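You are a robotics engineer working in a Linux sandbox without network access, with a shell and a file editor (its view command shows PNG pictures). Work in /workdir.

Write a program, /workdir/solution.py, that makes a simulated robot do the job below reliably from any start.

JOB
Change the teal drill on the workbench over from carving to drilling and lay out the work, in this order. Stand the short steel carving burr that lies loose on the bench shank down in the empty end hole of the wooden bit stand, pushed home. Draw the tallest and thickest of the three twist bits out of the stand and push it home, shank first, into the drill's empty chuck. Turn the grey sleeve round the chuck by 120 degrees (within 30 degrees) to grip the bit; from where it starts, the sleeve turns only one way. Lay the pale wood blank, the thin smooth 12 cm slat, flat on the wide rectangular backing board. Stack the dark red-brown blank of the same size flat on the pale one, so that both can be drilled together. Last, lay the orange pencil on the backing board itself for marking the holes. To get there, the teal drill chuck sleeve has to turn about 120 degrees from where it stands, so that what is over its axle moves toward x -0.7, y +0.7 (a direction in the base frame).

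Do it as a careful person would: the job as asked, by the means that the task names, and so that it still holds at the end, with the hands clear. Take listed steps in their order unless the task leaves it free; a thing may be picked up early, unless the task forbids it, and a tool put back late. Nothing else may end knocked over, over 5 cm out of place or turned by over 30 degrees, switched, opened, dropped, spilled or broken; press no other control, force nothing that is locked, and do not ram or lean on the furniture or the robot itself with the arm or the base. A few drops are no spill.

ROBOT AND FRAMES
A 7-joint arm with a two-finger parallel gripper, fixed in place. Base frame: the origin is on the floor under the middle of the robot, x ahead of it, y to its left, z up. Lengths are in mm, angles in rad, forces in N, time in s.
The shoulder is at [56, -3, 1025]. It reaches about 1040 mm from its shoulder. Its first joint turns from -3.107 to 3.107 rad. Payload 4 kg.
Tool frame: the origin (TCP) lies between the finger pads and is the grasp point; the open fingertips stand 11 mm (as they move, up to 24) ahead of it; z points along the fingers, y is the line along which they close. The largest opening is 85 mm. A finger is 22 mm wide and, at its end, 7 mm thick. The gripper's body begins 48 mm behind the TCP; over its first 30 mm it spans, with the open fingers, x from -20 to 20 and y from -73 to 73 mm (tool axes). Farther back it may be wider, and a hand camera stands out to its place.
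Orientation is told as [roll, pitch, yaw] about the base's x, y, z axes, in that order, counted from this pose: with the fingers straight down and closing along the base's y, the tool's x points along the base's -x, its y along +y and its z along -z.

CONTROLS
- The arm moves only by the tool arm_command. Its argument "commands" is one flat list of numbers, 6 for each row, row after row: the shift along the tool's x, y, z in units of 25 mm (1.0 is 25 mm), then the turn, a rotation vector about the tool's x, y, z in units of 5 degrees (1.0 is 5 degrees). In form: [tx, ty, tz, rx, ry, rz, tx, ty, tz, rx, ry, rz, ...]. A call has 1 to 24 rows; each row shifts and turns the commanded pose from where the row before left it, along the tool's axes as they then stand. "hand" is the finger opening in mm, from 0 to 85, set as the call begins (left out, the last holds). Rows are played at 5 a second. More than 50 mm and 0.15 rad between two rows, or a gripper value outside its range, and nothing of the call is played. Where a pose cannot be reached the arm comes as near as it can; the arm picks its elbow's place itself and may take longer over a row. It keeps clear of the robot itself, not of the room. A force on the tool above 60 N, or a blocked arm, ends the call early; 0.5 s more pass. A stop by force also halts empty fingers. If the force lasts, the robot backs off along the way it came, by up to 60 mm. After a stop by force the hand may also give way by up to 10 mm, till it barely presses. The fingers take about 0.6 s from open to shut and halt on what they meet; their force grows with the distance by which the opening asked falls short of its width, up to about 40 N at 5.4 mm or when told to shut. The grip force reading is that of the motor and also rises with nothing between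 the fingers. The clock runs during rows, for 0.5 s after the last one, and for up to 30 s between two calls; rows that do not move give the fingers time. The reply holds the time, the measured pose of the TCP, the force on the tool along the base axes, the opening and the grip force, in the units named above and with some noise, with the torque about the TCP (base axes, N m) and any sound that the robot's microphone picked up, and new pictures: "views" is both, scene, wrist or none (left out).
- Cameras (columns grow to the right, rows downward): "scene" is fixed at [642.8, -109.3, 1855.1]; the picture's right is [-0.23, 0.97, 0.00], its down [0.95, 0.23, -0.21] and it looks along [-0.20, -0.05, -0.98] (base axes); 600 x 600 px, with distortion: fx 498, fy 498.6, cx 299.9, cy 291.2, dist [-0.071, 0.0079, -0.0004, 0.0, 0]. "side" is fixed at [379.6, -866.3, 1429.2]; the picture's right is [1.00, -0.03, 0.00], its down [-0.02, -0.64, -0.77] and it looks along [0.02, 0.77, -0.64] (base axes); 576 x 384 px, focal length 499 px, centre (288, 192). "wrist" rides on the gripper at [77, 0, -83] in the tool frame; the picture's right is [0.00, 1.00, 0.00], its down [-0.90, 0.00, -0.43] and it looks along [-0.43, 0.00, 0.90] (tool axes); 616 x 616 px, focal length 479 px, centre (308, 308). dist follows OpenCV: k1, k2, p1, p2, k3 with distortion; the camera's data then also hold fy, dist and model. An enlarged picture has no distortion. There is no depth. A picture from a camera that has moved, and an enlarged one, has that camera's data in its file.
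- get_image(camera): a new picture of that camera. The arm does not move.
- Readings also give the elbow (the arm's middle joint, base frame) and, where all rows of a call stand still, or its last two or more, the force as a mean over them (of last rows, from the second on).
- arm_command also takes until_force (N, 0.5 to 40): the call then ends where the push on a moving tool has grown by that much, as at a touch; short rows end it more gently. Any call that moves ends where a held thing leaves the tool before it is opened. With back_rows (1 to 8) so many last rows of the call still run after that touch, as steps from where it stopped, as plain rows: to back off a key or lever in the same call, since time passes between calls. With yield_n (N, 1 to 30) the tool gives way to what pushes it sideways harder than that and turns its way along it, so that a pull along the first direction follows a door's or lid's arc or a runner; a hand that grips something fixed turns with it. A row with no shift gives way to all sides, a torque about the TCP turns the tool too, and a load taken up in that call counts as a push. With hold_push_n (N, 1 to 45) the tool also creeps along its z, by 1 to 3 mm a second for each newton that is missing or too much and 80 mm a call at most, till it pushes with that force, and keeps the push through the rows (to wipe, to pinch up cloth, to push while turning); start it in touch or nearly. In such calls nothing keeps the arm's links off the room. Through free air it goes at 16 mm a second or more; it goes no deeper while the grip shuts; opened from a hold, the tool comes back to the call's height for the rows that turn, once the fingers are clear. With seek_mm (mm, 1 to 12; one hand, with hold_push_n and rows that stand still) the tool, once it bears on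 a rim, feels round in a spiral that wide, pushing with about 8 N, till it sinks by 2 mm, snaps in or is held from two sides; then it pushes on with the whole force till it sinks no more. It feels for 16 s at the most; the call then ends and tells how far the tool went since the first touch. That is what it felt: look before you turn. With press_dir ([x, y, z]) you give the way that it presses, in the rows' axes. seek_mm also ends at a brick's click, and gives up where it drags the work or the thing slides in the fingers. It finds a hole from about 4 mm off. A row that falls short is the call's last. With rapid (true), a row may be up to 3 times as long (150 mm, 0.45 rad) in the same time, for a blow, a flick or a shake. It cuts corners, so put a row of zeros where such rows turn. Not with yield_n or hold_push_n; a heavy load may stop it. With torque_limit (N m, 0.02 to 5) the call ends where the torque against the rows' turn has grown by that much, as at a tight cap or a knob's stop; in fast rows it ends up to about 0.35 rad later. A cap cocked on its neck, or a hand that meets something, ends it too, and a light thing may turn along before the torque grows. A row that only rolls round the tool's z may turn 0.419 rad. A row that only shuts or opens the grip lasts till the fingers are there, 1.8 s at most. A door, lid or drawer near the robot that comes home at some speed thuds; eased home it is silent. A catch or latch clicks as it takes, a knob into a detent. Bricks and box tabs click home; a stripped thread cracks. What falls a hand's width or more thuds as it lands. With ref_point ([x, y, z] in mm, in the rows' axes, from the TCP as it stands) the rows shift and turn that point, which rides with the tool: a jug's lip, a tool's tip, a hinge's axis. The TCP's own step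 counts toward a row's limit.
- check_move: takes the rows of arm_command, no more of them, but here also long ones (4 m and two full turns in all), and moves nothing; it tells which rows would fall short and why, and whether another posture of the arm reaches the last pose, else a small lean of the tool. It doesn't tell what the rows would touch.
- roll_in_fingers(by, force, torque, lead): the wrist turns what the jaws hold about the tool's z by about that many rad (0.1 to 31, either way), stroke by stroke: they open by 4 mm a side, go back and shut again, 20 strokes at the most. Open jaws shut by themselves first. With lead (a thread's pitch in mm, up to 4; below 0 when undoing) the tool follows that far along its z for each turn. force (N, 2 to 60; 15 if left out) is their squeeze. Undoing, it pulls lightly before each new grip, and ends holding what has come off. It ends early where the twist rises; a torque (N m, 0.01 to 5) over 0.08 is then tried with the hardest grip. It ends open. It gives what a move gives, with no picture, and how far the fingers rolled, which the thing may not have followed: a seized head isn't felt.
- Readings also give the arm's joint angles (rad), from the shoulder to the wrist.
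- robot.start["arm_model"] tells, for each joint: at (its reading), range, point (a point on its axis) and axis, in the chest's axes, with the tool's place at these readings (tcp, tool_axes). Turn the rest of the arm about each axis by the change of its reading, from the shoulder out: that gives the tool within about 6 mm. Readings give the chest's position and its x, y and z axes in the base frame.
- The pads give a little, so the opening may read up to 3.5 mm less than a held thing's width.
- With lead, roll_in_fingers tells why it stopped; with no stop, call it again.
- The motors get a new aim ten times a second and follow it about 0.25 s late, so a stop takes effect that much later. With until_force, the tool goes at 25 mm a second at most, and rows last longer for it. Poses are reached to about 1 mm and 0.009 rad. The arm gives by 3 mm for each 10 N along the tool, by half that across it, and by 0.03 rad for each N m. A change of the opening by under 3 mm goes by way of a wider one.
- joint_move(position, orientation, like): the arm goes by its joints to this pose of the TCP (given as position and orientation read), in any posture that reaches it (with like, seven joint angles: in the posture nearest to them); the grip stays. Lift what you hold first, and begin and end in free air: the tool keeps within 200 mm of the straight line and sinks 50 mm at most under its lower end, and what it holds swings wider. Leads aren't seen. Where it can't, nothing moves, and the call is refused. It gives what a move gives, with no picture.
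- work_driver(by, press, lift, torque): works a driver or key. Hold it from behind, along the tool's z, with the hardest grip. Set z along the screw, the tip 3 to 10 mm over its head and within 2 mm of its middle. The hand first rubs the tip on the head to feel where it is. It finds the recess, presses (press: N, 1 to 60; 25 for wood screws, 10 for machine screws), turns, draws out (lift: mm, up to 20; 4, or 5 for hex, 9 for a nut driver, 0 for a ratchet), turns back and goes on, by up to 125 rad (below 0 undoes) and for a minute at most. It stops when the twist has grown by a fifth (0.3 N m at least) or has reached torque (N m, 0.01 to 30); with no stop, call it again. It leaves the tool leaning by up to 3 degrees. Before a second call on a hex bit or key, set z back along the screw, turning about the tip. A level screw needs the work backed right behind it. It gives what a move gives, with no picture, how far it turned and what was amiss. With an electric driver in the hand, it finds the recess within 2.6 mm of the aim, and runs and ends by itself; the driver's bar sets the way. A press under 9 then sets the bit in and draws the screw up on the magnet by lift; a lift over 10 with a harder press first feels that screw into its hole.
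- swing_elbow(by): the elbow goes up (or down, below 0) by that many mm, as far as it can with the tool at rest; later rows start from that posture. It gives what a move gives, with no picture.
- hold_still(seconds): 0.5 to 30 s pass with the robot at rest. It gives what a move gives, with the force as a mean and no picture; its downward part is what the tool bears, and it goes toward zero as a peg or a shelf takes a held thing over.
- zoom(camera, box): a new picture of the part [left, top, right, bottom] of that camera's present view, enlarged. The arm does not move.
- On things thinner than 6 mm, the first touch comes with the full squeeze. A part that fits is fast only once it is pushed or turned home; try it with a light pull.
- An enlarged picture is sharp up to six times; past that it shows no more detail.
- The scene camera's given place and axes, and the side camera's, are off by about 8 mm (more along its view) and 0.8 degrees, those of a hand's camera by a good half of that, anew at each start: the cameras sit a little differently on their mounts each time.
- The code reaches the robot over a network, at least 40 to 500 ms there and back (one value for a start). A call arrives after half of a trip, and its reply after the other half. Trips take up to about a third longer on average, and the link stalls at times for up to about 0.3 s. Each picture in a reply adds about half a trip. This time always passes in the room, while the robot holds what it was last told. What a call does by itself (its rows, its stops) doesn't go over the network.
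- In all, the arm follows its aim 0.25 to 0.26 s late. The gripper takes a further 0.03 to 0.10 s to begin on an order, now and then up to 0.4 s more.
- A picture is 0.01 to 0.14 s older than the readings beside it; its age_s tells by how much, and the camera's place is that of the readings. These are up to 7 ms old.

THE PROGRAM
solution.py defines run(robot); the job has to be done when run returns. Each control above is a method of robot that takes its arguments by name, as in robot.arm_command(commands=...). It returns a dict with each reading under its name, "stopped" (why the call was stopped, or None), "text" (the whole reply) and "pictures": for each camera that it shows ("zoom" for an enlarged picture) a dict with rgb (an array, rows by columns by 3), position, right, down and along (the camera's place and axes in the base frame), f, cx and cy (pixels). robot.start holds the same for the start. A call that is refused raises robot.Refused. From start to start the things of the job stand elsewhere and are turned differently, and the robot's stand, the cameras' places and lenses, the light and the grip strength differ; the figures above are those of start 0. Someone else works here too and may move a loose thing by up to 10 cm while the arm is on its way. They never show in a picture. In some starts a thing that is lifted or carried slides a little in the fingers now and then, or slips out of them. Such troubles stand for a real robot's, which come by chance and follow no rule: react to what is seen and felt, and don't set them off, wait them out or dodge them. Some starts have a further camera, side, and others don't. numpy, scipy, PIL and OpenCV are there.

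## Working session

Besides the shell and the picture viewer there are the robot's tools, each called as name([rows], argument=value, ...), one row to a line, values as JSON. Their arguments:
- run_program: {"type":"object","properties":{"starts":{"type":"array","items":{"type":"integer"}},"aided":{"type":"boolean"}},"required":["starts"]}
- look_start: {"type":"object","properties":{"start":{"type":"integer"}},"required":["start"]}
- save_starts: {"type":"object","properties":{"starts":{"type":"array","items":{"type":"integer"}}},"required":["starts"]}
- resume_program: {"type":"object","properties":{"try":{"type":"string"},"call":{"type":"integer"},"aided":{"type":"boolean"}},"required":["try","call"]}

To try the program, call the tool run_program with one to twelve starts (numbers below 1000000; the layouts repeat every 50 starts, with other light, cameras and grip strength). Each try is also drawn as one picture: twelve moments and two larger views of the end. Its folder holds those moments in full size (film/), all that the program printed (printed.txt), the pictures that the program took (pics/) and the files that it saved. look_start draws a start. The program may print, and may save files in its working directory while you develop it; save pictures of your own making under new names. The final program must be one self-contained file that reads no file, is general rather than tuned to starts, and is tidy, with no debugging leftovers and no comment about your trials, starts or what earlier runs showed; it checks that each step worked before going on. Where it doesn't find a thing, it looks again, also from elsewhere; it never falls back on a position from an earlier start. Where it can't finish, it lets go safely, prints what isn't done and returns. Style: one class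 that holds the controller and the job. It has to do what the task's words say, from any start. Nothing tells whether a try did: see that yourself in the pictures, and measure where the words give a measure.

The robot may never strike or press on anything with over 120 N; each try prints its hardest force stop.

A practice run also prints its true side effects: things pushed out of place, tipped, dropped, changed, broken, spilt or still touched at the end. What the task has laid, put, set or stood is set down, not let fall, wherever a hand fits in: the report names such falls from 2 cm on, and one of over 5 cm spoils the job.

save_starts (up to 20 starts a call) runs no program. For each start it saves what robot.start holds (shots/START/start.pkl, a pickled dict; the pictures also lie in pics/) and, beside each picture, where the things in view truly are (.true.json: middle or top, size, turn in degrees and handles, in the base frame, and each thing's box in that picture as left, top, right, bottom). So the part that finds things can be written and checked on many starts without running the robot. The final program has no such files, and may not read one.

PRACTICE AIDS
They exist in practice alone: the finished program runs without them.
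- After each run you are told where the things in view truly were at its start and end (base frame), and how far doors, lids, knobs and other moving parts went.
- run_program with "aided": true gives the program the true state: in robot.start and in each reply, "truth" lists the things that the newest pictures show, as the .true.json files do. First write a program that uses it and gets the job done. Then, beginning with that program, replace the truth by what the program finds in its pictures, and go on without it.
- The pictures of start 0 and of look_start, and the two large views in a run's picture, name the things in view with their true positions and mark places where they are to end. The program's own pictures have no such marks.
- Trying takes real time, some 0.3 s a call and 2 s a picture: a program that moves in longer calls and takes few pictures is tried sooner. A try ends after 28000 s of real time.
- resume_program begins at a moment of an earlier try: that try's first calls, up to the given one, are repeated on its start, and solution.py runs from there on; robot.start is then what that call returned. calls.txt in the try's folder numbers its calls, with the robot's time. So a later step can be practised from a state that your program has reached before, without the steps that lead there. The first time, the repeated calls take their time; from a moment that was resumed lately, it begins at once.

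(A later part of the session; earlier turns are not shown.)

```bash
cd /workdir; cat src/20_vision.py src/25_looking.py
```

```text
    # ------------------------------------------------------------------ pictures

    def taken(self, reply, camera):
        """A picture, with its colours as logarithms and the part that no finger hides."""
        picture = dict(reply["pictures"][camera], hand=None if camera == "scene" else self.R)
        picture["tone"] = np.log(picture["rgb"].astype(np.float32) + 8) @ self.OPPONENTS
        picture["clear"] = np.ones(picture["rgb"].shape[:2], np.float32)
        if camera != "scene":
            half, tip = self.now["width"] / 2, self.tip(self.now["width"]) + 1
            for side in (1, -1):
                finger = np.array([[x, side * (half + y), z] for x in (-12, 12)
                                   for y, z in ((0.5, tip), (9, tip), (25, 10), (25, -45), (0.5, -45))])
                corners = self.project(picture, self.p + finger @ self.R.T)
                cv2.fillConvexPoly(picture["clear"], cv2.convexHull(corners.astype(np.int32)), 0)
        return picture

    def snap(self, camera="wrist"):
        return self.taken(self.robot.get_image(camera=camera), camera)

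    def enlarge(self, picture, place, size):
        """A new, enlarged wrist picture of so many mm round a place in this one."""
        side = picture["rgb"].shape[0]
        half = np.clip(picture["f"] * size / 2 / np.linalg.norm(place - self.eye(picture)[0]), 52, side / 2)
        x, y = np.clip(self.project(picture, place), half, side - half)
        box = [int(edge) for edge in (x - half, y - half, x + half, y + half)]
        return self.taken(self.robot.zoom(camera="wrist", box=box), "zoom")

    def eye(self, picture):
        """The camera's pose, corrected for how the hand camera sits on its mount."""
        axes = np.column_stack([picture["right"], picture["down"], picture["along"]])
        if picture["hand"] is None:
            return picture["position"], axes
        shift, spin = self.mount.reshape(2, 3) @ picture["hand"].T
        return picture["position"] + shift, turn(spin / 300) @ axes

    def project(self, picture, points):
        position, axes = self.eye(picture)
        local = (points - position) @ axes
        xy = local[..., :2] / np.maximum(local[..., 2:], 1)
        if "dist" in picture:
            r2 = np.minimum((xy ** 2).sum(-1, keepdims=True), 2)
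            xy = xy * (1 + picture["dist"][0] * r2 + picture["dist"][1] * r2 ** 2)
        return xy * picture["f"] + [picture["cx"] - 0.5, picture["cy"] - 0.5]

    def on_bench(self, picture, pixels):
        position, axes = self.eye(picture)
        xy = (pixels - [picture["cx"] - 0.5, picture["cy"] - 0.5]) / picture["f"]
        rays = np.c_[xy, np.ones(len(xy))] @ axes.T
        return position + rays * (self.bench - position[2]) / rays[:, 2:]

    def sample(self, picture, layer, points):
        """The values of a layer of the picture at a 2D array of places."""
        return cv2.remap(layer, self.project(picture, points).astype(np.float32), None, cv2.INTER_LINEAR)

    def grid(self, middle, reach, pitch, height=0.0):
        x, y = np.meshgrid(*[np.arange(-reach, reach + pitch / 2, pitch)] * 2)
        return np.dstack([x + middle[0], y + middle[1], np.full(x.shape, self.bench + height)])

    def calibrate(self, pictures, middle):
        """Find the camera's seat and the bench's height that make the wood grain agree between views."""
        for pitch, levels in ((1.5, 2), (0.7, 1), (0.7, 0)):
            grid = self.grid(middle, 260, pitch)
            plans, masks, pairs = [], [], []
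            for picture in pictures:
                grey = self.sample(picture, picture["tone"], grid)[..., 0]
                grain = blur(grey, 1.2) - blur(grey, 5)
                plans.append(np.uint8(np.clip(128 + 50 * grain / np.sqrt(blur(grain ** 2, 10) + 1e-5), 0, 255)))
                masks.append(ndimage.minimum_filter(self.sample(picture, picture["clear"], grid) > 0.9, 31))
            for a, b in zip(*np.triu_indices(len(pictures), 1)):
                spots = cv2.goodFeaturesToTrack(plans[a], 120, 0.05, 12, mask=np.uint8(masks[a] & masks[b]),
                                                blockSize=15)
                if spots is None:
                    continue
                moved, found, error = cv2.calcOpticalFlowPyrLK(plans[a], plans[b], spots, None,
                                                               winSize=(27, 27), maxLevel=levels)
                good = (found[:, 0] > 0) & (error[:, 0] < 24)
                pairs.append([(pictures[i], self.project(pictures[i], grid[0, 0] + pitch * xy[good, 0] @ [X, Y]))
                              for i, xy in ((a, spots), (b, moved))])

            def misses(values):
                self.mount, self.bench = values[:6], values[6]
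                pixels = np.concatenate([(self.project(b[0], self.on_bench(*a)) - b[1]).ravel() for a, b in pairs])
                return np.r_[pixels / (1 + (pixels / pitch * 1.5) ** 2) ** 0.35, self.mount / 3]

            misses(least_squares(misses, np.r_[self.mount, self.bench]).x)

    # ------------------------------------------------------------ finding things

    def edges(self, tone, faint):
        """Edge strength (0 to 1) times the cosine and sine of twice the edge's normal, and the gradient."""
        gx, gy = (cv2.Sobel(tone * np.float32([1, 2, 2]), -1, *order) / 8 for order in ((1, 0), (0, 1)))
        xx, yy, xy = (gx * gx).sum(-1), (gy * gy).sum(-1), (gx * gy).sum(-1)
        return np.dstack([xx - yy, 2 * xy]) / (xx + yy + faint ** 2)[..., None], np.sqrt(xx + yy)

    def against_bench(self, picture, grid, window):
        """Colours on a grid as shares of the bench's colour round there."""
        middle = len(grid) // 2
        coarser = np.linalg.norm(np.diff(self.project(picture, grid[middle, middle:middle + 2]), axis=0))
        rgb = blur(picture["rgb"].astype(np.float32) + 8, 0.3 * coarser)
        bench = np.median(rgb[::8, ::8][picture["clear"][::8, ::8] > 0], axis=0)
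        clear = self.sample(picture, picture["clear"], grid)[..., None] > 0.99
        plan = np.where(clear, self.sample(picture, rgb, grid), bench) / bench
        for bright in (1, 0):       # a channel that is burnt out follows the next one
            burnt = plan[..., bright] * bench[bright] > 245
            plan[burnt, bright] = plan[burnt, bright:bright + 2].max(-1)
        step = max(1, int(window / 9))
        around = ndimage.median_filter(plan[step // 2::step, step // 2::step], (9, 9, 1))
        around = cv2.resize(around, plan.shape[:2])
        light = around.mean(-1, keepdims=True)
        shares = plan / np.clip(light, 0.55, 1.6) / np.clip(around / light, 0.97, 1.03)
        return (shares - 1) @ self.OPPONENTS, clear

    def height(self, name):
        """How high a thing's pose is over what it rests on."""
        return self.SIZES[name][2] / (1 if name in self.SLABS else 2)

    def search(self, picture, name, middle, reach):
        """(score, pose) of the places in a picture that look most like a thing, the best first."""
        good, parts = self.LOOKS[name]
        length, width = sum(part[0] for part in parts), parts[-1][1]
        pitch = np.clip(np.mean([part[1] for part in parts]) / 15, 2, 4)
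        grid = self.grid(middle, reach, pitch, self.height(name))
        tone, clear = self.against_bench(picture, grid, (3 * width + 40) / pitch)
        edges, rough = self.edges(tone, 0.025)
        look, edges, size = np.dstack([tone, rough]) * clear, edges * clear, len(grid)
        finds = []
        for angle in np.arange(0, np.pi * (1 if parts[0] == parts[-1] else 2), 3 * pitch / min(length, 18 * width)):
            warp = cv2.getRotationMatrix2D(((size - 1) / 2,) * 2, angle / DEG, 1)
            colours = cv2.warpAffine(look, warp, (size, size))
            across = cv2.warpAffine(edges @ np.float32([np.cos(2 * angle), np.sin(2 * angle)]), warp, (size, size))
            boxes = {}

            def box(colour, long, wide, x, y):
                key = colour, int(long / pitch) | 1, int(wide / pitch) | 1
                if key not in boxes and colour:
                    usual, spread = np.float32(self.COLOURS[colour])
                    off = (cv2.blur(colours, key[1:]) - usual) / spread
                    boxes[key] = 1 / (1 + off ** 2 @ np.full(4, 0.25, np.float32))
                elif key not in boxes:
                    boxes[key] = cv2.blur(across, key[1:])
                return np.roll(boxes[key], (-round(y / pitch), -round(x / pitch)), (0, 1))

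            inside, outside, rim, x = [], [], [], -length / 2
            for long, wide, colour in parts:
                inside.append(box(colour, 0.8 * long, 0.7 * wide, x + long / 2, 0))
                for side in (1, -1):
                    outside.append(box("bench", long, 10, x + long / 2, side * (wide / 2 + 12)))
                    rim.append(-box(None, long, 0, x + long / 2, side * wide / 2))
                x += long
            for side in (1, -1) if parts[0] == parts[-1] else (1,):
                outside.append(box("bench", 16, 0.7 * width, side * (length / 2 + 18), 0))
                if width > 40:
                    rim.append(box(None, 0, 0.8 * width, side * length / 2, 0))
            score = (np.min(inside, 0) + np.mean(inside, 0)) / 2 * np.mean(outside, 0) * np.mean(rim, 0) / good
            for row, column in np.argwhere((score == cv2.dilate(score, np.ones((15, 15)))) & (score > 0.15)):
                place = grid[0, 0] + pitch * (cv2.invertAffineTransform(warp) @ [column, row, 1]) @ [X, Y]
                finds.append((score[row, column], (place, turn(Z * angle))))
        best = []
        for score, pose in sorted(finds, key=lambda find: -find[0]):
            if len(best) < 4 and all(np.linalg.norm(pose[0] - other[0]) > 50 for _, other in best):
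                best.append((score, pose))
        return best

    def outline(self, name, eye):
        """The lines that a thing shows to an eye, all in the thing's frame (x along it)."""
        arc = np.linspace(-1, 1, 13)[:, None]
        if name in self.SLABS:
            corners = self.SIZES[name] * np.array([[1, 1, 0], [-1, 1, 0], [-1, -1, 0], [1, -1, 0]]) / 2
            lines = [np.linspace(corners[i - 1], corners[i], 17) for i in range(4)]
            ring = self.HOLE_RADIUS * (np.cos(np.pi * arc) * X + np.sin(np.pi * arc) * Y)
            return lines + [ring + X * x for x in self.HOLES if name == "stand"]
        profile, rings = self.ROUNDS[name]
        near = unit(eye * [0, 1, 1])
        side = np.cross(X, near)
        x = np.linspace(profile[0][0], profile[-1][0], 41)[:, None]
        r = np.interp(x, *np.transpose(profile))
        cos = np.clip((r + np.gradient(r, x[:, 0], axis=0) * (eye[0] - x)) / (eye @ near), -1, 1)
        lines = [x * X + r * (cos * near + sign * np.sqrt(1 - cos ** 2) * side) for sign in (1, -1)]
        return lines + [x * X + r * (np.cos(1.2 * arc) * near + np.sin(1.2 * arc) * side) for x, r in rings]

    def fit(self, pictures, name, pose, spread, pivot=0.0):
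        """Shift and turn a thing till its outline lies on the pictures' edges. Returns (score, pose).

        The spread tells how unsure the pose is: mm along the thing's axes, then degrees about
        these axes through the pivot, a place along the thing.
        """
        def varied(values):
            change = values * spread
            axes = pose[1] @ turn(change[..., 3:] * DEG)
            return along(pose, pivot) + change[..., :3] @ pose[1].T - axes[..., 0] * pivot, axes

        sharp = [np.dstack([self.edges(blur(picture["tone"], 0.8), 0.03)[0], np.ones_like(picture["clear"])])
                 * cv2.erode(picture["clear"], np.ones((5, 5)))[..., None] for picture in pictures]
        draws, mean, scatter = np.random.default_rng(0), np.zeros(6), np.eye(6)
        best = pose
        for softness in (4, 2, 1):
            layers = [blur(layer, softness) for layer in sharp]
            outlines = [self.outline(name, (self.eye(picture)[0] - best[0]) @ best[1]) for picture in pictures]
            for _ in range(5):
                values = mean + draws.standard_normal((700, 6)) @ np.linalg.cholesky(scatter).T
                places, turns = varied(values)
                agree, seen = 0, 0
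                for picture, layer, lines in zip(pictures, layers, outlines):
                    ends = np.concatenate([np.stack([line[:-1], line[1:]]) for line in lines], 1)
                    weights = np.concatenate([np.full(len(line) - 1, 1 / (len(line) - 1)) for line in lines])
                    a, b = (self.project(picture, places[:, None] + end @ turns.transpose(0, 2, 1)) for end in ends)
                    normal = 2 * np.arctan2(*(b - a).transpose(2, 0, 1)[::-1])
                    found = cv2.remap(layer, np.float32(a + b) / 2, None, cv2.INTER_LINEAR)
                    agree -= (found[..., 0] * np.cos(normal) + found[..., 1] * np.sin(normal)) @ weights / len(lines)
                    seen += found[..., 2] @ weights / len(lines)
                scores = agree / np.maximum(seen, 0.4 * len(pictures))
                elite = np.argsort(0.004 * (values ** 2).sum(1) - scores)[:50]
                mean, scatter = values[elite].mean(0), 1.5 * np.cov(values[elite].T) + 1e-4 * np.eye(6)
                best = varied(mean)
        return scores[elite].mean(), best

    def stub(self, pictures, foot, way, lean):
        """How far a thin rod stands out from a place, within so many degrees of a direction.

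        It reaches as far as all pictures show fine detail there, and most a stripe unlike its sides.
        """
        lengths = np.arange(0, 90, 0.5)
        leans = [[a * DEG, b * DEG, 1] for a, b in product(np.linspace(-lean, lean, 11), repeat=2)]
        lines = foot + lengths[:, None] * unit(leans @ frame(way, X + Y + Z).T)[:, None]
        rough, stripe, views = np.inf, 0, 1e-6
        for picture in pictures:
            sight = foot - self.eye(picture)[0]
            mm, side = picture["f"] / np.linalg.norm(sight), unit(np.cross(way, sight))
            fine, soft, coarse = (blur(picture["tone"], sigma * mm) for sigma in (0.35, 0.8, 1.55))
            detail = np.sqrt(blur((fine - coarse) ** 2 @ np.float32([1, 4, 4]), mm))
            left, middle, right = (self.sample(picture, soft, lines + side * y) for y in (-5.5, 0, 5.5))
            seen = self.sample(picture, picture["clear"], lines) > 0.99
            rough = np.minimum(rough, np.where(seen, self.sample(picture, detail, lines), np.inf))
            stripe += seen * np.clip(((middle - left) * (middle - right)) @ [1, 4, 4] / 0.2 ** 2, 0, 1)
            views += seen
        gain = np.cumsum(np.minimum(rough / 0.055, 1.5) + stripe / views - 1.6, axis=1)
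        return lengths[gain.max(0).argmax()]

    # ------------------------------------------------------------------- looking

    def viewpoint(self, place, distance, azimuth, lean):
        """The hand's pose for a look at a place, the line of sight leaning so much from the vertical."""
        side, tilt = heading(azimuth), np.arcsin(-self.sight[0]) - lean
        R = frame(side * np.sin(tilt) - Z * np.cos(tilt), side)
        ray = R @ (self.PAST_LOAD if self.held else self.sight)
        p = place - R @ self.lens - ray * distance
        return p + ray / ray[2] * max(0.0, self.bench + 130 - self.lowest(p, R)), R

    def look(self, place, distance, unlike=()):
        """A wrist picture of a place, from where it is easy and unlike these other pictures."""
        plans = []
        for azimuth, lean in product(range(0, 360, 20), (0, 12, -12, 25, -25, -38)):
            p, R = self.viewpoint(place, distance, azimuth * DEG, lean * DEG)
            alike = sum(4 * max(0, 1 - between(R, other["hand"]) / 1.3)
                        + 3 * max(0, 1 - np.linalg.norm(R @ self.sight - other["along"]) / 0.45) for other in unlike)
            plans.append((alike + (0 if unlike else abs(lean) / 8), [(p, R)]))
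        self.approach(*self.easiest(plans))
        if self.held:
            self.shift(np.zeros(3), rest=2)
        else:
            self.grip(85)
        self.album.append(self.snap())
        return self.album[-1]

    def guesses(self, name, *guises):
        """Places at which to look for a thing, the likeliest first."""
        if name in self.last_seen:
            yield self.last_seen[name]
        scene = self.taken(self.robot.start, "scene")
        middle = scene["position"] + scene["along"] * (self.bench - scene["position"][2]) / scene["along"][2]
        work = [place for place, _ in self.things.values()]
        ahead, doubtful = bearing(np.mean(work or [middle], 0) - self.shoulder), []
        for aside in (60, -60) if name in self.last_seen else (0, 60, -60):
            if aside:
                place = self.shoulder * [1, 1, 0] + heading(ahead + aside * DEG) * 400 + Z * (self.bench + 330)
                self.approach(*self.easiest([(0, [(place, frame(-Z, heading(a * DEG)))]) for a in range(0, 360, 30)]))
                scene = self.snap("scene")
            finds = [find for guise in (name, *guises) for find in self.search(scene, guise, middle, 660)]
            for score, (place, _) in finds:
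                score /= 1 + (min([np.linalg.norm(place - other) for other in work], default=0) / 480) ** 6
                if score > 0.62:
                    yield place
                else:
                    doubtful.append((score, place))
        yield from (place for _, place in sorted(doubtful, key=lambda guess: -guess[0])[:6])
        for angle, reach in product((0, 30, -30, 60, -60), (600, 380)):
            yield self.shoulder * [1, 1, 0] + heading(ahead + angle * DEG) * reach + Z * self.bench

    def on_slab(self, name, place, margin=0.0):
        """Whether a place is over a slab, and so far from its edges."""
        local = (place - self.things[name][0]) @ self.things[name][1]
        return all(np.abs(local[:2]) < np.divide(self.SIZES[name][:2], 2) - margin)

    def on_drill(self, name, place):
        """Whether a place is on the drill's body, where no other thing can lie."""
        if name == "drill" or "drill" not in self.things:
            return False
        x, y, _ = (place - self.things["drill"][0]) @ self.things["drill"][1]
        return -220 < x < self.CHUCK_MOUTH and abs(y) < (35 if x < 0 else 18)

    def support(self, name, place):
        """The height of what a thing at this place rests on."""
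        under = [other for other in self.SLABS if other in self.things and not name.startswith(other)
                 and name not in ("board", "stand", "drill") and self.on_slab(other, place)]
        return max([self.things[other][0][2] for other in under], default=self.bench)

    def sure(self, name):
        """The score that a thing's fit has to reach; a little less after each setback."""
        return self.SURE[name] * 0.95 ** min(self.setbacks, 4)

    def recognise(self, picture, name, place):
        """A thing's pose if this picture shows it near a place, else None."""
        poses = [self.things[name]] if name in self.things else []
        for likeness, (found, axes) in self.search(picture, name, place, 130 + self.SIZES[name][0] * 0.6)[:2]:
            eye, top = self.eye(picture)[0], self.support(name, found) + self.height(name)
            if likeness > 0.35 and not self.on_drill(name, found):
                poses.append((eye + (found - eye) * (top - eye[2]) / (found[2] - eye[2]), axes))
        for place, axes in poses:
            if self.SIZES[name][1] > 20:
                fits = [self.fit([picture], name, (place, axes), (5, 4, 0, 0, 0, 3))]
            else:
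                close = self.enlarge(picture, place, self.SIZES[name][0] + 30)
                fits = [self.fit([close], name, (place + axes[:, 1] * aside, axes @ turn(Z * flip)),
                                 (6, 2, 0, 0, 0, 4)) for aside, flip in product((0, 4, -4), (0, np.pi))]
            score, pose = max(fits, key=lambda fit: fit[0])
            if score > self.sure(name):
                return pose
        return None

    def find(self, name, *guises):
        """Look till the wrist camera shows a thing, maybe in one of these other guises, and return its pose."""
        tried = []
        for place in self.guesses(name, *guises):
            place = place * [1, 1, 0] + Z * self.bench
            if sum(np.linalg.norm(place - other) < 40 for other in tried) > 1:
                continue
            try:
                picture = self.look(place, 270 + self.SIZES[name][0] * 0.4,
                                    unlike=[self.album[-1]] if tried else ())
            except RuntimeError:
                continue
            tried.append(place)
            for guise in (name, *guises):
                pose = self.recognise(picture, guise, place)
                if pose:
                    for other in (name, *guises):
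                        self.things.pop(other, None)
                    self.things[guise] = pose
                    self.last_seen[name] = self.last_seen[guise] = pose[0]
                    return pose
        self.things.pop(name, None)
        raise RuntimeError(f"the {name} is nowhere to be seen")

    def measure(self, name, x=0):
        """Take a thing's pose closely, round the point x along it, from several sides. Returns the pictures."""
        pose = self.find(name)
        place, pictures, close = along(pose, x), [self.album[-1]], []
        for distance, aside in ((250, 0), (330, 50), (250, 0), (290, -50)):
            pictures.append(self.look(place + pose[1][:, 1] * aside, distance, unlike=pictures))
            close.append(self.enlarge(pictures[-1], place, 150))
        self.calibrate(self.album[-8:], place)
        # A thing that gets carried may have fallen and come to rest on another's edge.
        askew = np.array([0, 0, 6, 12 * (name in self.SLABS), 10, 0]) * (name in self.GRIPS)
        _, pose = self.fit(pictures, name, pose, (4, 4, 2, 0, 0, 2) + askew)
        score, pose = self.fit(close, name, pose, (1, 1, 1, 0, 0, 1) + askew / 5)
        if score < self.sure(name):
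            del self.things[name], self.last_seen[name]
            raise RuntimeError(f"the pictures of the {name} disagree")
        self.things[name] = pose
        return pictures

    def watch(self, name):
        """Check from close by that a thing still lies where it was, and return its pose."""
        picture = self.snap()
        if name == "burr":
            picture = self.enlarge(picture, self.things[name][0], 70)
        score, (place, axes) = self.fit([picture], name, self.things[name], (0.5, 1.5, 1, 0, 0, 1.5))
        if score < self.sure(name):
            raise RuntimeError(f"the {name} is no longer where it was")
        self.things[name] = np.r_[place[:2], self.things[name][0][2]], axes
        return self.things[name]

    def watch_load(self):
        """See whether the held thing has slid in the fingers, and keep how it sits now."""
        name, pose = self.held, compose(self.hand, self.seat)
        picture = self.snap()
        if name in ("burr", "bit"):
            picture = self.enlarge(picture, pose[0] if name == "burr" else along(pose, -28), 90)
        pivot, least = (Z * 18 - self.seat[0]) @ self.seat[1][:, 0], self.sure(name)
        for spread in self.SLIDES[name]:
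            score, seen = self.fit([picture], "shank" if name == "bit" else name, pose, spread, pivot)
            if score > least:
                self.hold(name, compose(inverse(self.hand), seen))
                least = score + 0.08
```

```bash
cd /workdir; cat src/30_handling.py src/40_job.py
```

```text
    # ------------------------------------------------------------------ handling

    def grasp(self, name, side, pitch, x, skew=0):
        """The hand's pose in a lying thing's frame, with the fingertips down at its underside."""
        pitch = pitch * DEG
        R = turn(Z * skew * DEG) @ frame(side * X * np.sin(pitch) - Z * np.cos(pitch), side * X)
        low = -self.height(name) + self.PAD * abs(np.sin(pitch)) + 1.5 * (name in self.SLABS)
        return X * x + Z * low - R[:, 2] * self.tip(self.SIZES[name][1]), R

    def shove(self, name):
        """Move a thing sideways with the shut fingers, toward where there is more room.

        One that stands on its edge is tipped over; one that lies is drawn along by its top.
        """
        pose, (_, width, height) = self.things.pop(name), self.SIZES[name]
        standing, plans = height > 2 * width, []
        for side, pitch, way in product((1, -1), (0, 20, 40), np.outer((1, -1), level(pose[1][:, 1]))):
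            p, R = compose(pose, self.grasp(name, side, pitch, 0))
            start = p + (Z * 32 - way * 25 if standing else Z * (height + 8) + way * 5)
            penalty = pitch / 15 + self.clash(p + way * 32, R, max(width, height) + 14) + self.clash(start, R, 0)
            plans.append((penalty, [(start + Z * 35, R), (start, R)], way))
        poses, way = self.easiest(plans)
        self.approach(poses)
        self.grip(0)
        self.approach(poses[1:])
        if not standing:
            self.feel(-Z * 15, 4.0)
        self.shift(way * (36 if standing else 25), step=4, until_force=12.0)
        self.shift(Z * 35)

    def take(self, name, uses):
        """Pick a lying thing up so that it can be used; uses(seat) gives the plans for that."""
        (self.measure if self.setbacks else self.find)(name)
        pose, width = self.things.pop(name), self.SIZES[name][1]
        up = pose[1][:, 2]
        sides, pitches, places, skews = self.GRIPS[name]
        plans = []
        for side, pitch, x in product(sides, pitches, places):
            seat = inverse(self.grasp(name, side, pitch, x))
            penalty = pitches.index(pitch) + abs(x - places[0]) / 15 + self.cheapest(uses(seat))[1]
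            for skew, play in product(skews, (14, 6)):
                opening = (width + 2 * self.PAD * abs(np.sin(skew * DEG))) / np.cos(skew * DEG) + play
                grasp = self.grasp(name, side, pitch, x, skew)
                p, R = compose(pose, grasp)
                plans.append((penalty + abs(skew) / 3 - play / 4 + self.clash(p, R, opening),
                              [(p + up * 45, R), (p, R)], grasp, seat, opening, skew))
        self.things[name] = pose
        poses, grasp, seat, opening, skew = self.easiest(plans)
        self.approach(poses)
        self.grip(opening)
        p, R = compose(self.watch(name), grasp)
        if not self.move(p + up * 4, R, step=5, until_force=4.0):
            self.balked.append((p, R))
            self.shift(up * 35)
            if self.setbacks > 1:
                self.shove(name)
            raise RuntimeError(f"the fingers met something beside the {name}")
        p, R = compose(self.watch(name), grasp)
        for squaring in (True, False) if skew else (False,):
            self.settle(p + up * 4, R, within=1.0)
            if name in self.SLABS:
                self.move(p, until_force=3.0)
            else:
                self.feel(-up * 8, 2.5)
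            if squaring:    # a first grip only turns the thing square to the jaws
                self.grip(0)
                self.grip(width + 14)
        self.haven = self.aim
        self.close_on(name, seat)
        self.shift(Z * 50, step=12)

    def close_on(self, name, seat):
        width = self.SIZES[name][1]
        if not 0.7 * width < self.grip(0) < 1.15 * width + 1:
            raise RuntimeError(f"the fingers missed the {name}")
        self.hold(name, seat)

    def release(self):
        """Open the fingers a little, and return the thing's pose."""
        name, pose = self.held, compose(self.hand, self.seat)
        self.hold(None)
        self.grip(min(85, self.now["width"] + 12))
        return pose

    def set_down(self, p, R):
        """Lower what is held to this pose of the hand till it rests. Tells whether it does."""
        return not self.move(p + Z * 4, R, step=5, until_force=3.0) or self.feel(-Z * 12, 3.0)

    def let_go(self):
        """Put down what is held, if anything, and take the hand up clear of the work."""
        if self.held:
            p, R = self.haven
            self.approach([(p + Z * 40, R), (p, R)])
            self.set_down(p, R)
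            self.release()
        elif self.now["gripper_force"] > 5:
            self.grip(min(85, self.now["width"] + 12))
        self.rise()

    def alignments(self, name, seat, mouth, way, depths):
        """Plans for the hand with a rod's shank end at these depths in a hole, for each roll of the rod."""
        plans = []
        for roll in range(0, 360, 10):
            axes = turn(way * roll * DEG) @ frame(-way, X + Y + Z)[:, [2, 0, 1]]
            p, R = compose((mouth - way * self.SIZES[name][0] / 2, axes), inverse(seat))
            poses = [(p + way * depth, R) for depth in depths]
            plans.append((self.clash(*poses[-1], 20) + 3 * abs(R[2, 1]), poses))
        return plans

    def insert(self, mouth, way, depth, enough):
        """Bring the held rod's shank into a hole, feeling round for it. Returns whether it touched the floor."""
        depths = (-22, 0, depth)
        self.approach(*self.easiest(self.alignments(self.held, self.seat, mouth, way, depths)))
        self.watch_load()
        poses, = self.easiest(self.alignments(self.held, self.seat, mouth, way, depths))
        self.approach(poses)
        p, R = poses[1]
        side = R[:, 1]
        back = 10.0
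        for a, b in self.POKES:
            start = p + np.cross(way, side) * a + side * b
            self.settle(start - way * back, R)
            touched = self.feel(way * (back + depth), 2.5, step=1.0)
            sunk = (self.p - p) @ way
            for _ in range(6):
                if not touched or sunk < 7:
                    break
                self.shift(way * 0.5, rest=3)
                self.shift(np.clip(0.4 * (self.force - way * (self.force @ way)), -1, 1) - way * 1.5)
                touched = self.feel(way * (depth - sunk + 1), 5.0, step=0.5)
                before, sunk = sunk, (self.p - p) @ way
                if sunk >= enough and sunk < before + 1.5:
                    break
            if sunk >= enough:
                return touched
            back = max(4.0 - sunk, 3.0)
            self.shift(-way * (sunk + back), step=5)
        raise RuntimeError(f"the {self.held} does not go into its hole")

    def layings(self, name, seat, spots):
        """Plans for the hand to lay a thing at one of these (penalty, pose) spots."""
        plans = []
        for penalty, spot in spots:
            for flip in (0, np.pi):
                p, R = compose((spot[0], spot[1] @ turn(Z * flip)), inverse(seat))
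                plans.append((penalty + self.clash(p, R, self.SIZES[name][1] + 12), [(p + Z * 30, R), (p, R)]))
        return plans

    def fetch(self, name, spots):
        """Pick a thing up so that it can be laid at one of these (penalty, pose) spots."""
        on_edge = name + " on edge"
        if self.setbacks and on_edge in self.SIZES:
            self.find(name, on_edge)
            if on_edge in self.things:
                self.measure(on_edge)
                self.shove(on_edge)
        self.take(name, lambda seat: self.layings(name, seat, spots))

    def lay(self, spots):
        """Lay the held thing at one of these (penalty, pose) spots, and return where it is then seen."""
        name = self.held
        self.approach(*self.easiest(self.layings(name, self.seat, spots)))
        self.watch_load()
        poses, = self.easiest(self.layings(name, self.seat, spots))
        self.approach(poses)
        if not self.set_down(*poses[1]):
            raise RuntimeError(f"there is nothing under the {name} to lay it on")
        place, axes = self.release()
        self.rise()
        place[2] = self.support(name, place) + self.height(name)
        self.things[name] = place, frame(Z, axes[:, 0])
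        return self.find(name)

    # ------------------------------------------------------------------- the job

    def survey(self):
        """Look once for every thing, so that the hand can keep clear of them all."""
        for name in ("stand", "drill", "burr", "board", "pale blank", "dark blank", "pencil"):
            with suppress(RuntimeError):
                self.find(name)

    def read_stand(self):
        """Measure the stand: the mouths of its holes, and how far something stands out of each."""
        pictures = self.measure("stand")
        mouths = [along(self.things["stand"], x) for x in self.HOLES]
        stubs = [self.stub(pictures, mouth, Z, 9) for mouth in mouths]
        self.bulk["stand"] = [((x, 0, stub / 2), (6, 6, stub)) for x, stub in zip(self.HOLES, stubs) if stub > 22]
        return mouths, stubs

    def press_burr(self):
        """Grip the burr where it stands in its hole and push it home. Tells whether it was there."""
        (p, R), self.at_hole = self.at_hole, None
        home = False
        for _ in range(3):
            self.grip(18)
            self.approach([(p + Z * 6 + level(R[:, 2]) * 7, R)])
            if self.grip(0) < 4:
                break
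            home = self.feel(-Z * 6, 6.0)
            if home:
                break
        self.grip(18)
        self.shift(Z * 10 - level(R[:, 2]) * 25, step=10)
        return home

    def stand_burr(self):
        if self.at_hole and self.press_burr():
            return
        mouths, stubs = self.read_stand()
        mouth = mouths[0] if stubs[0] < stubs[-1] else mouths[-1]
        if not min(stubs[0], stubs[-1]) < 35 < max(stubs[0], stubs[-1]):
            raise RuntimeError("it is not clear which end hole is empty")
        self.take("burr", lambda seat: self.alignments("burr", seat, mouth, -Z, (-22, 10)))
        self.at_hole = self.easiest(self.alignments("burr", self.seat, mouth, -Z, (-22, 10)))[0][-1]
        self.insert(mouth, -Z, 10, 8)
        for _ in range(3):      # fingertips that bear on the stand would drag it as they open
            self.shift(np.zeros(3), rest=3)
            if self.force[2] > 0.7:
                self.shift(Z)
        self.at_hole = self.aim
        self.release()
        if not self.press_burr():
            raise RuntimeError("the burr is not standing in its hole")

    def out_of_chuck(self):
        """Measure the drill, and see how far a bit stands out of its chuck."""
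        pictures = self.measure("drill", self.SLEEVE)
        drill = self.things["drill"]
        return self.stub(pictures, along(drill, self.CHUCK_MOUTH), drill[1][:, 0], 5)

    def draw_bit(self, mouth, way, out):
        """Grip the bit that stands so far out of a hole near its tip, and draw it out."""
        depth, tilt = self.SIZES["bit"][0] - out, turn(Y * 130 * DEG)
        seat = Z * 17 - tilt[:, 0] * 35, tilt
        poses, = self.easiest(self.alignments("bit", seat, mouth, way, (-20, depth)))
        p, R = poses[-1]
        self.approach([(p + Z * 40, R), (p, R), poses[0]])
        self.grip(26)
        self.approach([(p + Z * 2, R)])
        self.settle(p, within=1.0)
        self.close_on("bit", seat)
        self.move(*poses[0], step=6)

    def chuck_bit(self):
        home, standing = (self.SIZES["bit"][0] - depth for depth in (self.CHUCK_DEPTH, self.HOLE_DEPTH))
        out = self.out_of_chuck()
        if home - 15 < out < home + 4:
            return
        drill = self.things["drill"]
        mouth, way = along(drill, self.CHUCK_MOUTH), -drill[1][:, 0]
        if out > home:
            self.draw_bit(mouth, way, out)
        else:
            mouths, stubs = self.read_stand()
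            if self.bit_hole is None:
                if max(stubs) < max(standing - 4, sorted(stubs)[-2] + 3):
                    raise RuntimeError("it is not clear which bit is the tallest")
                self.bit_hole = mouths[np.argmax(stubs)]
            hole = np.argmin(np.linalg.norm(mouths - self.bit_hole, axis=1))
            if stubs[hole] > standing / 2:
                self.draw_bit(mouths[hole], -Z, standing)
            else:
                self.take("bit", lambda seat: self.alignments("bit", seat, mouth, way, (-22, self.CHUCK_DEPTH)))
        floor = (mouth - way * 30) * [1, 1, 0] + Z * (self.bench + 13)
        self.haven = self.easiest(self.alignments("bit", self.seat, floor, way, (0,)))[0][0]
        if not self.insert(mouth, way, self.CHUCK_DEPTH + 9, self.CHUCK_DEPTH - 5):
            self.shift(-way * (self.CHUCK_DEPTH + 25), step=8)
            raise RuntimeError("the bit missed the chuck")
        self.release()
        self.shift(-self.R[:, 2] * 30, step=10)
        if not home - 15 < self.out_of_chuck() < home + 4:
            raise RuntimeError("the bit is not home in the chuck")

    def turn_sleeve(self):
        if self.setbacks:
            self.measure("drill", self.SLEEVE)
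        drill, stroke = self.things["drill"], self.SLEEVE_TURN / 4
        middle, axis = along(drill, self.SLEEVE), -drill[1][:, 0]

        def hand(pitch, roll):
            R = turn(axis * roll) @ frame(axis * np.sin(pitch) - Z * np.cos(pitch), axis)
            return middle - R[:, 2] * 12, R

        plans = []
        for pitch, roll in product(np.array([30, 45, 55]) * DEG, (0, -stroke / 2)):
            p, R = hand(pitch, roll)
            plans.append((2 * pitch + abs(roll), [(p + Z * 50, R), (p, R), hand(pitch, roll + stroke)], pitch, roll))
        poses, pitch, roll = self.easiest(plans)
        self.approach(poses)
        self.grip(56)
        self.approach([(poses[1][0] + Z * 2, poses[1][1])])
        while self.turned < self.SLEEVE_TURN - 8 * DEG:
            self.settle(*poses[1], within=1.0)
            if abs(self.grip(0) - self.SIZES["drill"][1]) > 4:
                raise RuntimeError("the fingers missed the sleeve")
            before = self.R
            free = self.move(*hand(pitch, roll + min(stroke, self.SLEEVE_TURN - self.turned)),
                             step=1.0, rest=1, torque_limit=0.8)
            self.turned += rotvec(self.R @ before.T) @ axis
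            self.grip(54)
            if not free:
                self.balked.append(poses[-1])
                raise RuntimeError("the sleeve does not turn")
        self.move(*poses[1], step=2)

    def on_board(self, name, pose, margin=3, clear_of=()):
        """Whether a thing in this pose is so far inside the board's edges, and as far from these others."""
        rim = [pose[0] + pose[1] @ (self.SIZES[name] * np.array([x, y, 0]))
               for x in np.linspace(-0.5, 0.5, 7) for y in (-0.5, 0.5)]
        others = [other for other in clear_of if other != name and other in self.things]
        return all(self.on_slab("board", point, margin)
                   and not any(self.on_slab(other, point, -margin) for other in others) for point in rim)

    def lay_on_board(self, name, yaws):
        """Lay a thing on a free part of the board, turned by one of these angles against it."""
        board, blanks, spots = self.find("board"), ("pale blank", "dark blank"), []
        for x, y, yaw in product(range(-100, 101, 20), (0, 20, -20), yaws):
            pose = compose(board, (np.array([x, y, self.height(name)]), turn(Z * yaw * DEG)))
            if self.on_board(name, pose, 15, blanks):
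                spots.append((np.linalg.norm(pose[0] - self.shoulder) / 50 + abs(y) / 20 + abs(yaw) / 30, pose))
        self.fetch(name, spots)
        if not self.on_board(name, self.lay(spots), 3, blanks):
            raise RuntimeError(f"the {name} is not flat on the board")

    def lay_pale(self):
        self.lay_on_board("pale blank", (0,))

    def stack_dark(self):
        def on_top_of(pose):
            return compose(pose, (Z * self.height("dark blank"), np.eye(3)))

        if "pale blank" not in self.things or not self.on_board("pale blank", self.things["pale blank"]):
            self.lay_pale()
        self.fetch("dark blank", [(0, on_top_of(self.things["pale blank"]))])
        spot = on_top_of(self.find("pale blank"))
        if not self.on_board("dark blank", spot):
            raise RuntimeError("the pale blank is no longer on the board")
        place, axes = self.lay([(0, spot)])
        if np.linalg.norm(place - spot[0]) > 6 or abs(axes[:, 0] @ spot[1][:, 1]) > 5 * DEG:
            raise RuntimeError("the dark blank is not square on the pale one")

    def lay_pencil(self):
        self.lay_on_board("pencil", (0, 20, -20, 40, -40))

    def attempt(self, step):
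        """Do a step, beginning it afresh after a setback. Tells whether it is done."""
        for self.setbacks in range(self.TRIES):
            try:
                self.let_go()
                step()
                return True
            except Exception as setback:
                print(f"{step.__name__}: {setback}")
        return False

    def run(self):
        steps = [(self.stand_burr, "stand the burr in the bit stand"),
                 (self.chuck_bit, "push the thick bit into the chuck"),
                 (self.turn_sleeve, "turn the sleeve"),
                 (self.lay_pale, "lay the pale blank on the board"),
                 (self.stack_dark, "stack the dark blank on the pale one"),
                 (self.lay_pencil, "lay the pencil on the board")]
        self.attempt(self.survey)
        while steps and self.attempt(steps[0][0]):
            steps.pop(0)
        self.attempt(self.rise)
        print("Not done: " + "; ".join(words for _, words in steps) if steps else "The job is done.")


def run(robot):
    DrillChangeover(robot).run()
```

```bash
cd /workdir; cat dev/diag.py; echo ------; cat dev/edge.py; echo ------; cat dev/drop2.py; echo -----; cat dev/drop.py; ls runs | tail -30
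```

```text
import pickle,time,traceback
np.set_printoptions(precision=1,suppress=True,linewidth=200)
OUT=open('diag.txt','w')
def say(*a): print(*a,file=OUT,flush=True)
class Spy:
    def __init__(s,robot): s.robot=robot; s.start=robot.start; s.Refused=robot.Refused; s.log=[('start',{},robot.start)]; s.T={}; s.upd(robot.start)
    def upd(s,r):
        for t in r.get('truth',[]): s.T[t['name']]=dict(t,i=len(s.log)-1)
    def __getattr__(s,name):
        def f(**k):
            try: r=getattr(s.robot,name)(**k)
            except s.Refused as e:
                say('REFUSED',name,e); raise
            s.log.append((name,k,r)); s.upd(r)
            if 'position' in r:
                o={a:b for a,b in k.items() if a not in('commands','position','orientation','like')}
                snd=[l for l in r['text'].split('\n') if 'sound' in l.lower() or 'heard' in l.lower()]
                say(f"   #{len(s.log)-1} {r['time_s']} {name[:5]} {o or ''} {r['position']} F{r.get('mean force',r['contact_force'])} T{r['wrist_torque']} w{r['width']}/{r['gripper_force']}", (r['stopped'] or '')[:60], snd or '')
            else: say(f"   #{len(s.log)-1} {name} {k}")
            return r
        return f
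    def save(s):
        out=[]
        for n,k,r in s.log:
            r=dict(r); r['pictures']={c:{a:b for a,b in p.items() if a!='rgb'} for c,p in r.get('pictures',{}).items()}
            out.append((n,k,r))
        pickle.dump(out,open('log.pkl','wb'))
TN={'burr':'carving burr','bit':'thick drill bit','pale blank':'pale wood blank','dark blank':'dark wood blank','pencil':'orange pencil','board':'backing board','drill':'teal drill chuck sleeve','stand':'fourth stand hole'}
class Dev(DrillChangeover):
    notes=[]
    def miss(s,name,pose):
        t=s.robot.T.get(TN[name.replace(' on edge','')])
        if t is None: return 'no truth'
        c=np.array(t.get('centre',t.get('top')),float); p=pose[0]
        if name=='drill': p=along(pose,43)
        if name=='stand': p=min((along(pose,x)-Z*26 for x in (-42,42)),key=lambda q:np.linalg.norm(q-c))
        if 'blank' in name: p=p-pose[1][:,2]*9
        d=''
        if 'yaw' in t and name not in('burr','bit','stand'): d=' yaw %.1f tilt %s'%((bearing(pose[1][:,0])/DEG-t['yaw']+45)%90-45,t.get('tilt'))
        return '%s%s (#%d)'%((p-c)@pose[1],d,t['i'])
    def fit(s,pics,name,pose,spread,pivot=0.):
        sc,q=super().fit(pics,name,pose,spread,pivot); say('  fit',name,len(pics),tuple(float('%.2g'%v) for v in spread),'%.2f'%sc,'moved',(q[0]-pose[0])@pose[1],rotvec(pose[1].T@q[1])/DEG)
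        s.notes.append(('fit',len(s.robot.log)-1,name,pose,tuple(spread),sc,q,s.mount.copy(),s.bench)); return sc,q
    def search(s,pic,name,*a):
        t=time.process_time(); r=super().search(pic,name,*a); say('  search',name,'scene' if pic['hand'] is None else 'wrist',[(round(float(x),2),np.round(p[0][:2]).tolist()) for x,p in r],'%.0fs'%(time.process_time()-t)); return r
    def calibrate(s,*a):
        super().calibrate(*a); say('CAL',s.mount,'%.1f'%s.bench)
    def find(s,name,*g):
        say('find',name); p=super().find(name,*g); say('FOUND',name if name in s.things else g,p[0],s.miss(name,p)); return p
    def measure(s,name,x=0):
        r=super().measure(name,x); say('MEASURED',name,s.miss(name,s.things[name])); return r
    def watch(s,name):
        p=super().watch(name); say('WATCH',name,s.miss(name,p)); return p
    def watch_load(s):
        old=s.seat; super().watch_load(); say('LOAD',s.held,'was',s.miss(s.held,compose(s.hand,old)),'' if old is s.seat else 'NOW '+s.miss(s.held,compose(s.hand,s.seat)))
    def stub(s,*a):
        r=super().stub(*a); say('  stub',r); return r
    def insert(s,*a):
        n=len(s.robot.log); r=super().insert(*a); say('INSERTED',r,'calls',len(s.robot.log)-n,'sunk %.1f'%((compose(s.hand,s.seat)[0]+a[1]*s.SIZES[s.held][0]/2-a[0])@a[1])); return r
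    def attempt(s,step):
        def wrapped():
            say('STEP',step.__name__,s.setbacks)
            try: step()
            except Exception as e:
                say('SETBACK',step.__name__,e)
                if not isinstance(e,RuntimeError): say(traceback.format_exc())
                raise
        wrapped.__name__=step.__name__
        return super().attempt(wrapped)
def run(robot):
    if 'wrist' not in robot.start.get('pictures',{}): robot.start['pictures']={**robot.get_image(camera='wrist')['pictures'],**robot.get_image(camera='scene')['pictures']}
    spy=Spy(robot); me=Dev(spy)
    try: me.run()
    finally: spy.save(); pickle.dump(me.notes,open('notes.pkl','wb')); print('calls',len(spy.log),'cpu %.0f'%time.process_time())
------

class Edge(Dev):
    def run(s):
        s.rise(); s.grip(85)
        for n in('stand','board','pencil'): s.find(n)
        s.read_stand(); s.find('board'); s.things['pale blank']=(np.array([402,-540,840.]),np.eye(3)); s.last_seen['pale blank']=s.things['pale blank'][0]
        s.last_seen['dark blank']=np.array([438.,-500,990])
        for s.setbacks in range(1,7):
            try: s.let_go(); s.stack_dark(); break
            except Exception as e: say('SETBACK',e); print(e)
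        s.setbacks=0
        # lay the pencil close along the board, push it flush, then fetch it
        b=s.things['board']; sy=np.sign((s.shoulder-b[0])@b[1][:,1]); sx=np.sign((s.things['pale blank'][0]-b[0])@b[1][:,0])
        spot=compose(b,(np.array([-sx*60,sy*(65+24),-22+3.5]),np.eye(3)))
        s.fetch('pencil',[(0,spot)]); pose=s.lay([(0,spot)])
        way=-b[1][:,1]*sy; R=frame(-Z,b[1][:,0]*sx); p=pose[0]-way*22+Z*23
        s.approach([(p+Z*30,R),(p,R)]); s.grip(0); s.approach([(p,R)]); s.feel(way*45,3); s.shift(-way*10); s.rise()
        s.attempt(s.lay_pencil)
Dev=Edge
------

import random
class Dropper(Dev):
    """practice only: lets each blank and the pencil go once, part of the way to the board"""
    def __init__(s,robot):
        super().__init__(robot); s.rnd=random.Random(int(abs(sum(robot.start['joint angles']))*1000)+DROPSEED); s.todo=set(DROPS)
    def take(s,name,uses):
        super().take(name,uses)
        if name in s.todo:
            s.todo.discard(name); s.rise(); goal=s.things['pale blank' if name!='pale blank' else 'board'][0]
            here=compose(s.hand,s.seat)[0]; way=(goal-here)*[1,1,0]
            edge=next(f for f in np.linspace(0,1,50) if s.on_slab('board',here+way*f))
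            share=s.rnd.uniform(edge-35/np.linalg.norm(way),edge+50/np.linalg.norm(way))
            s.shift(way*share); say('DROP',name,s.p)
            s.robot.arm_command(commands=[0]*18,hand=s.now['width']+20); s.note(s.robot.arm_command(commands=[0]*18,hand=0))
    def attempt(s,step):
        if step.__name__=='stand_burr': s.read_stand()
        if step.__name__ in SKIP: return True
        return super().attempt(step)
DROPSEED=0
DROPS=('pale blank','dark blank','pencil')
SKIP=('stand_burr','chuck_bit','turn_sleeve')
Dev=Dropper
-----

import random
class Dropper(Dev):
    """practice only: lets the burr and the bit go once each while they are carried"""
    def __init__(s,robot):
        super().__init__(robot); r=random.Random(int(abs(sum(robot.start['joint angles']))*1000)+DROPSEED)
        s.plan={n:r.choice(c) for n,c in DROPS.items()}; s.count={}; print('drops',s.plan)
    def note(s,reply):
        n=s.held
        if n in s.plan:
            kind='joint' if s.robot.log[-1][0]=='joint_move' else 'call'
            s.count[n,kind]=s.count.get((n,kind),0)+1
            if s.plan[n]==(kind,s.count[n,kind]):
                del s.plan[n]; say('DROP',n,reply['position']); s.robot.arm_command(commands=[0]*18,hand=reply['width']+20); reply=s.robot.arm_command(commands=[0]*18,hand=0)
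        super().note(reply)
    def attempt(s,step):
        if step.__name__ in SKIP: return True
        return super().attempt(step)
DROPSEED=0
DROPS={'burr':[('joint',1)],'bit':[('joint',1)]}
SKIP=('turn_sleeve','lay_pale','stack_dark','lay_pencil')
Dev=Dropper
013_start14
013_start17
013_start30
013_start39
013_start4
013_start7
014_start1
014_start2
014_start20
014_start22
014_start27
014_start31
014_start36
014_start37
014_start57
014_start80
015_start13
015_start22
015_start35
015_start5
015_start72
015_start9
016_start10
016_start11
016_start12
016_start15
016_start8
017_start8
018_start8
019_start8
```

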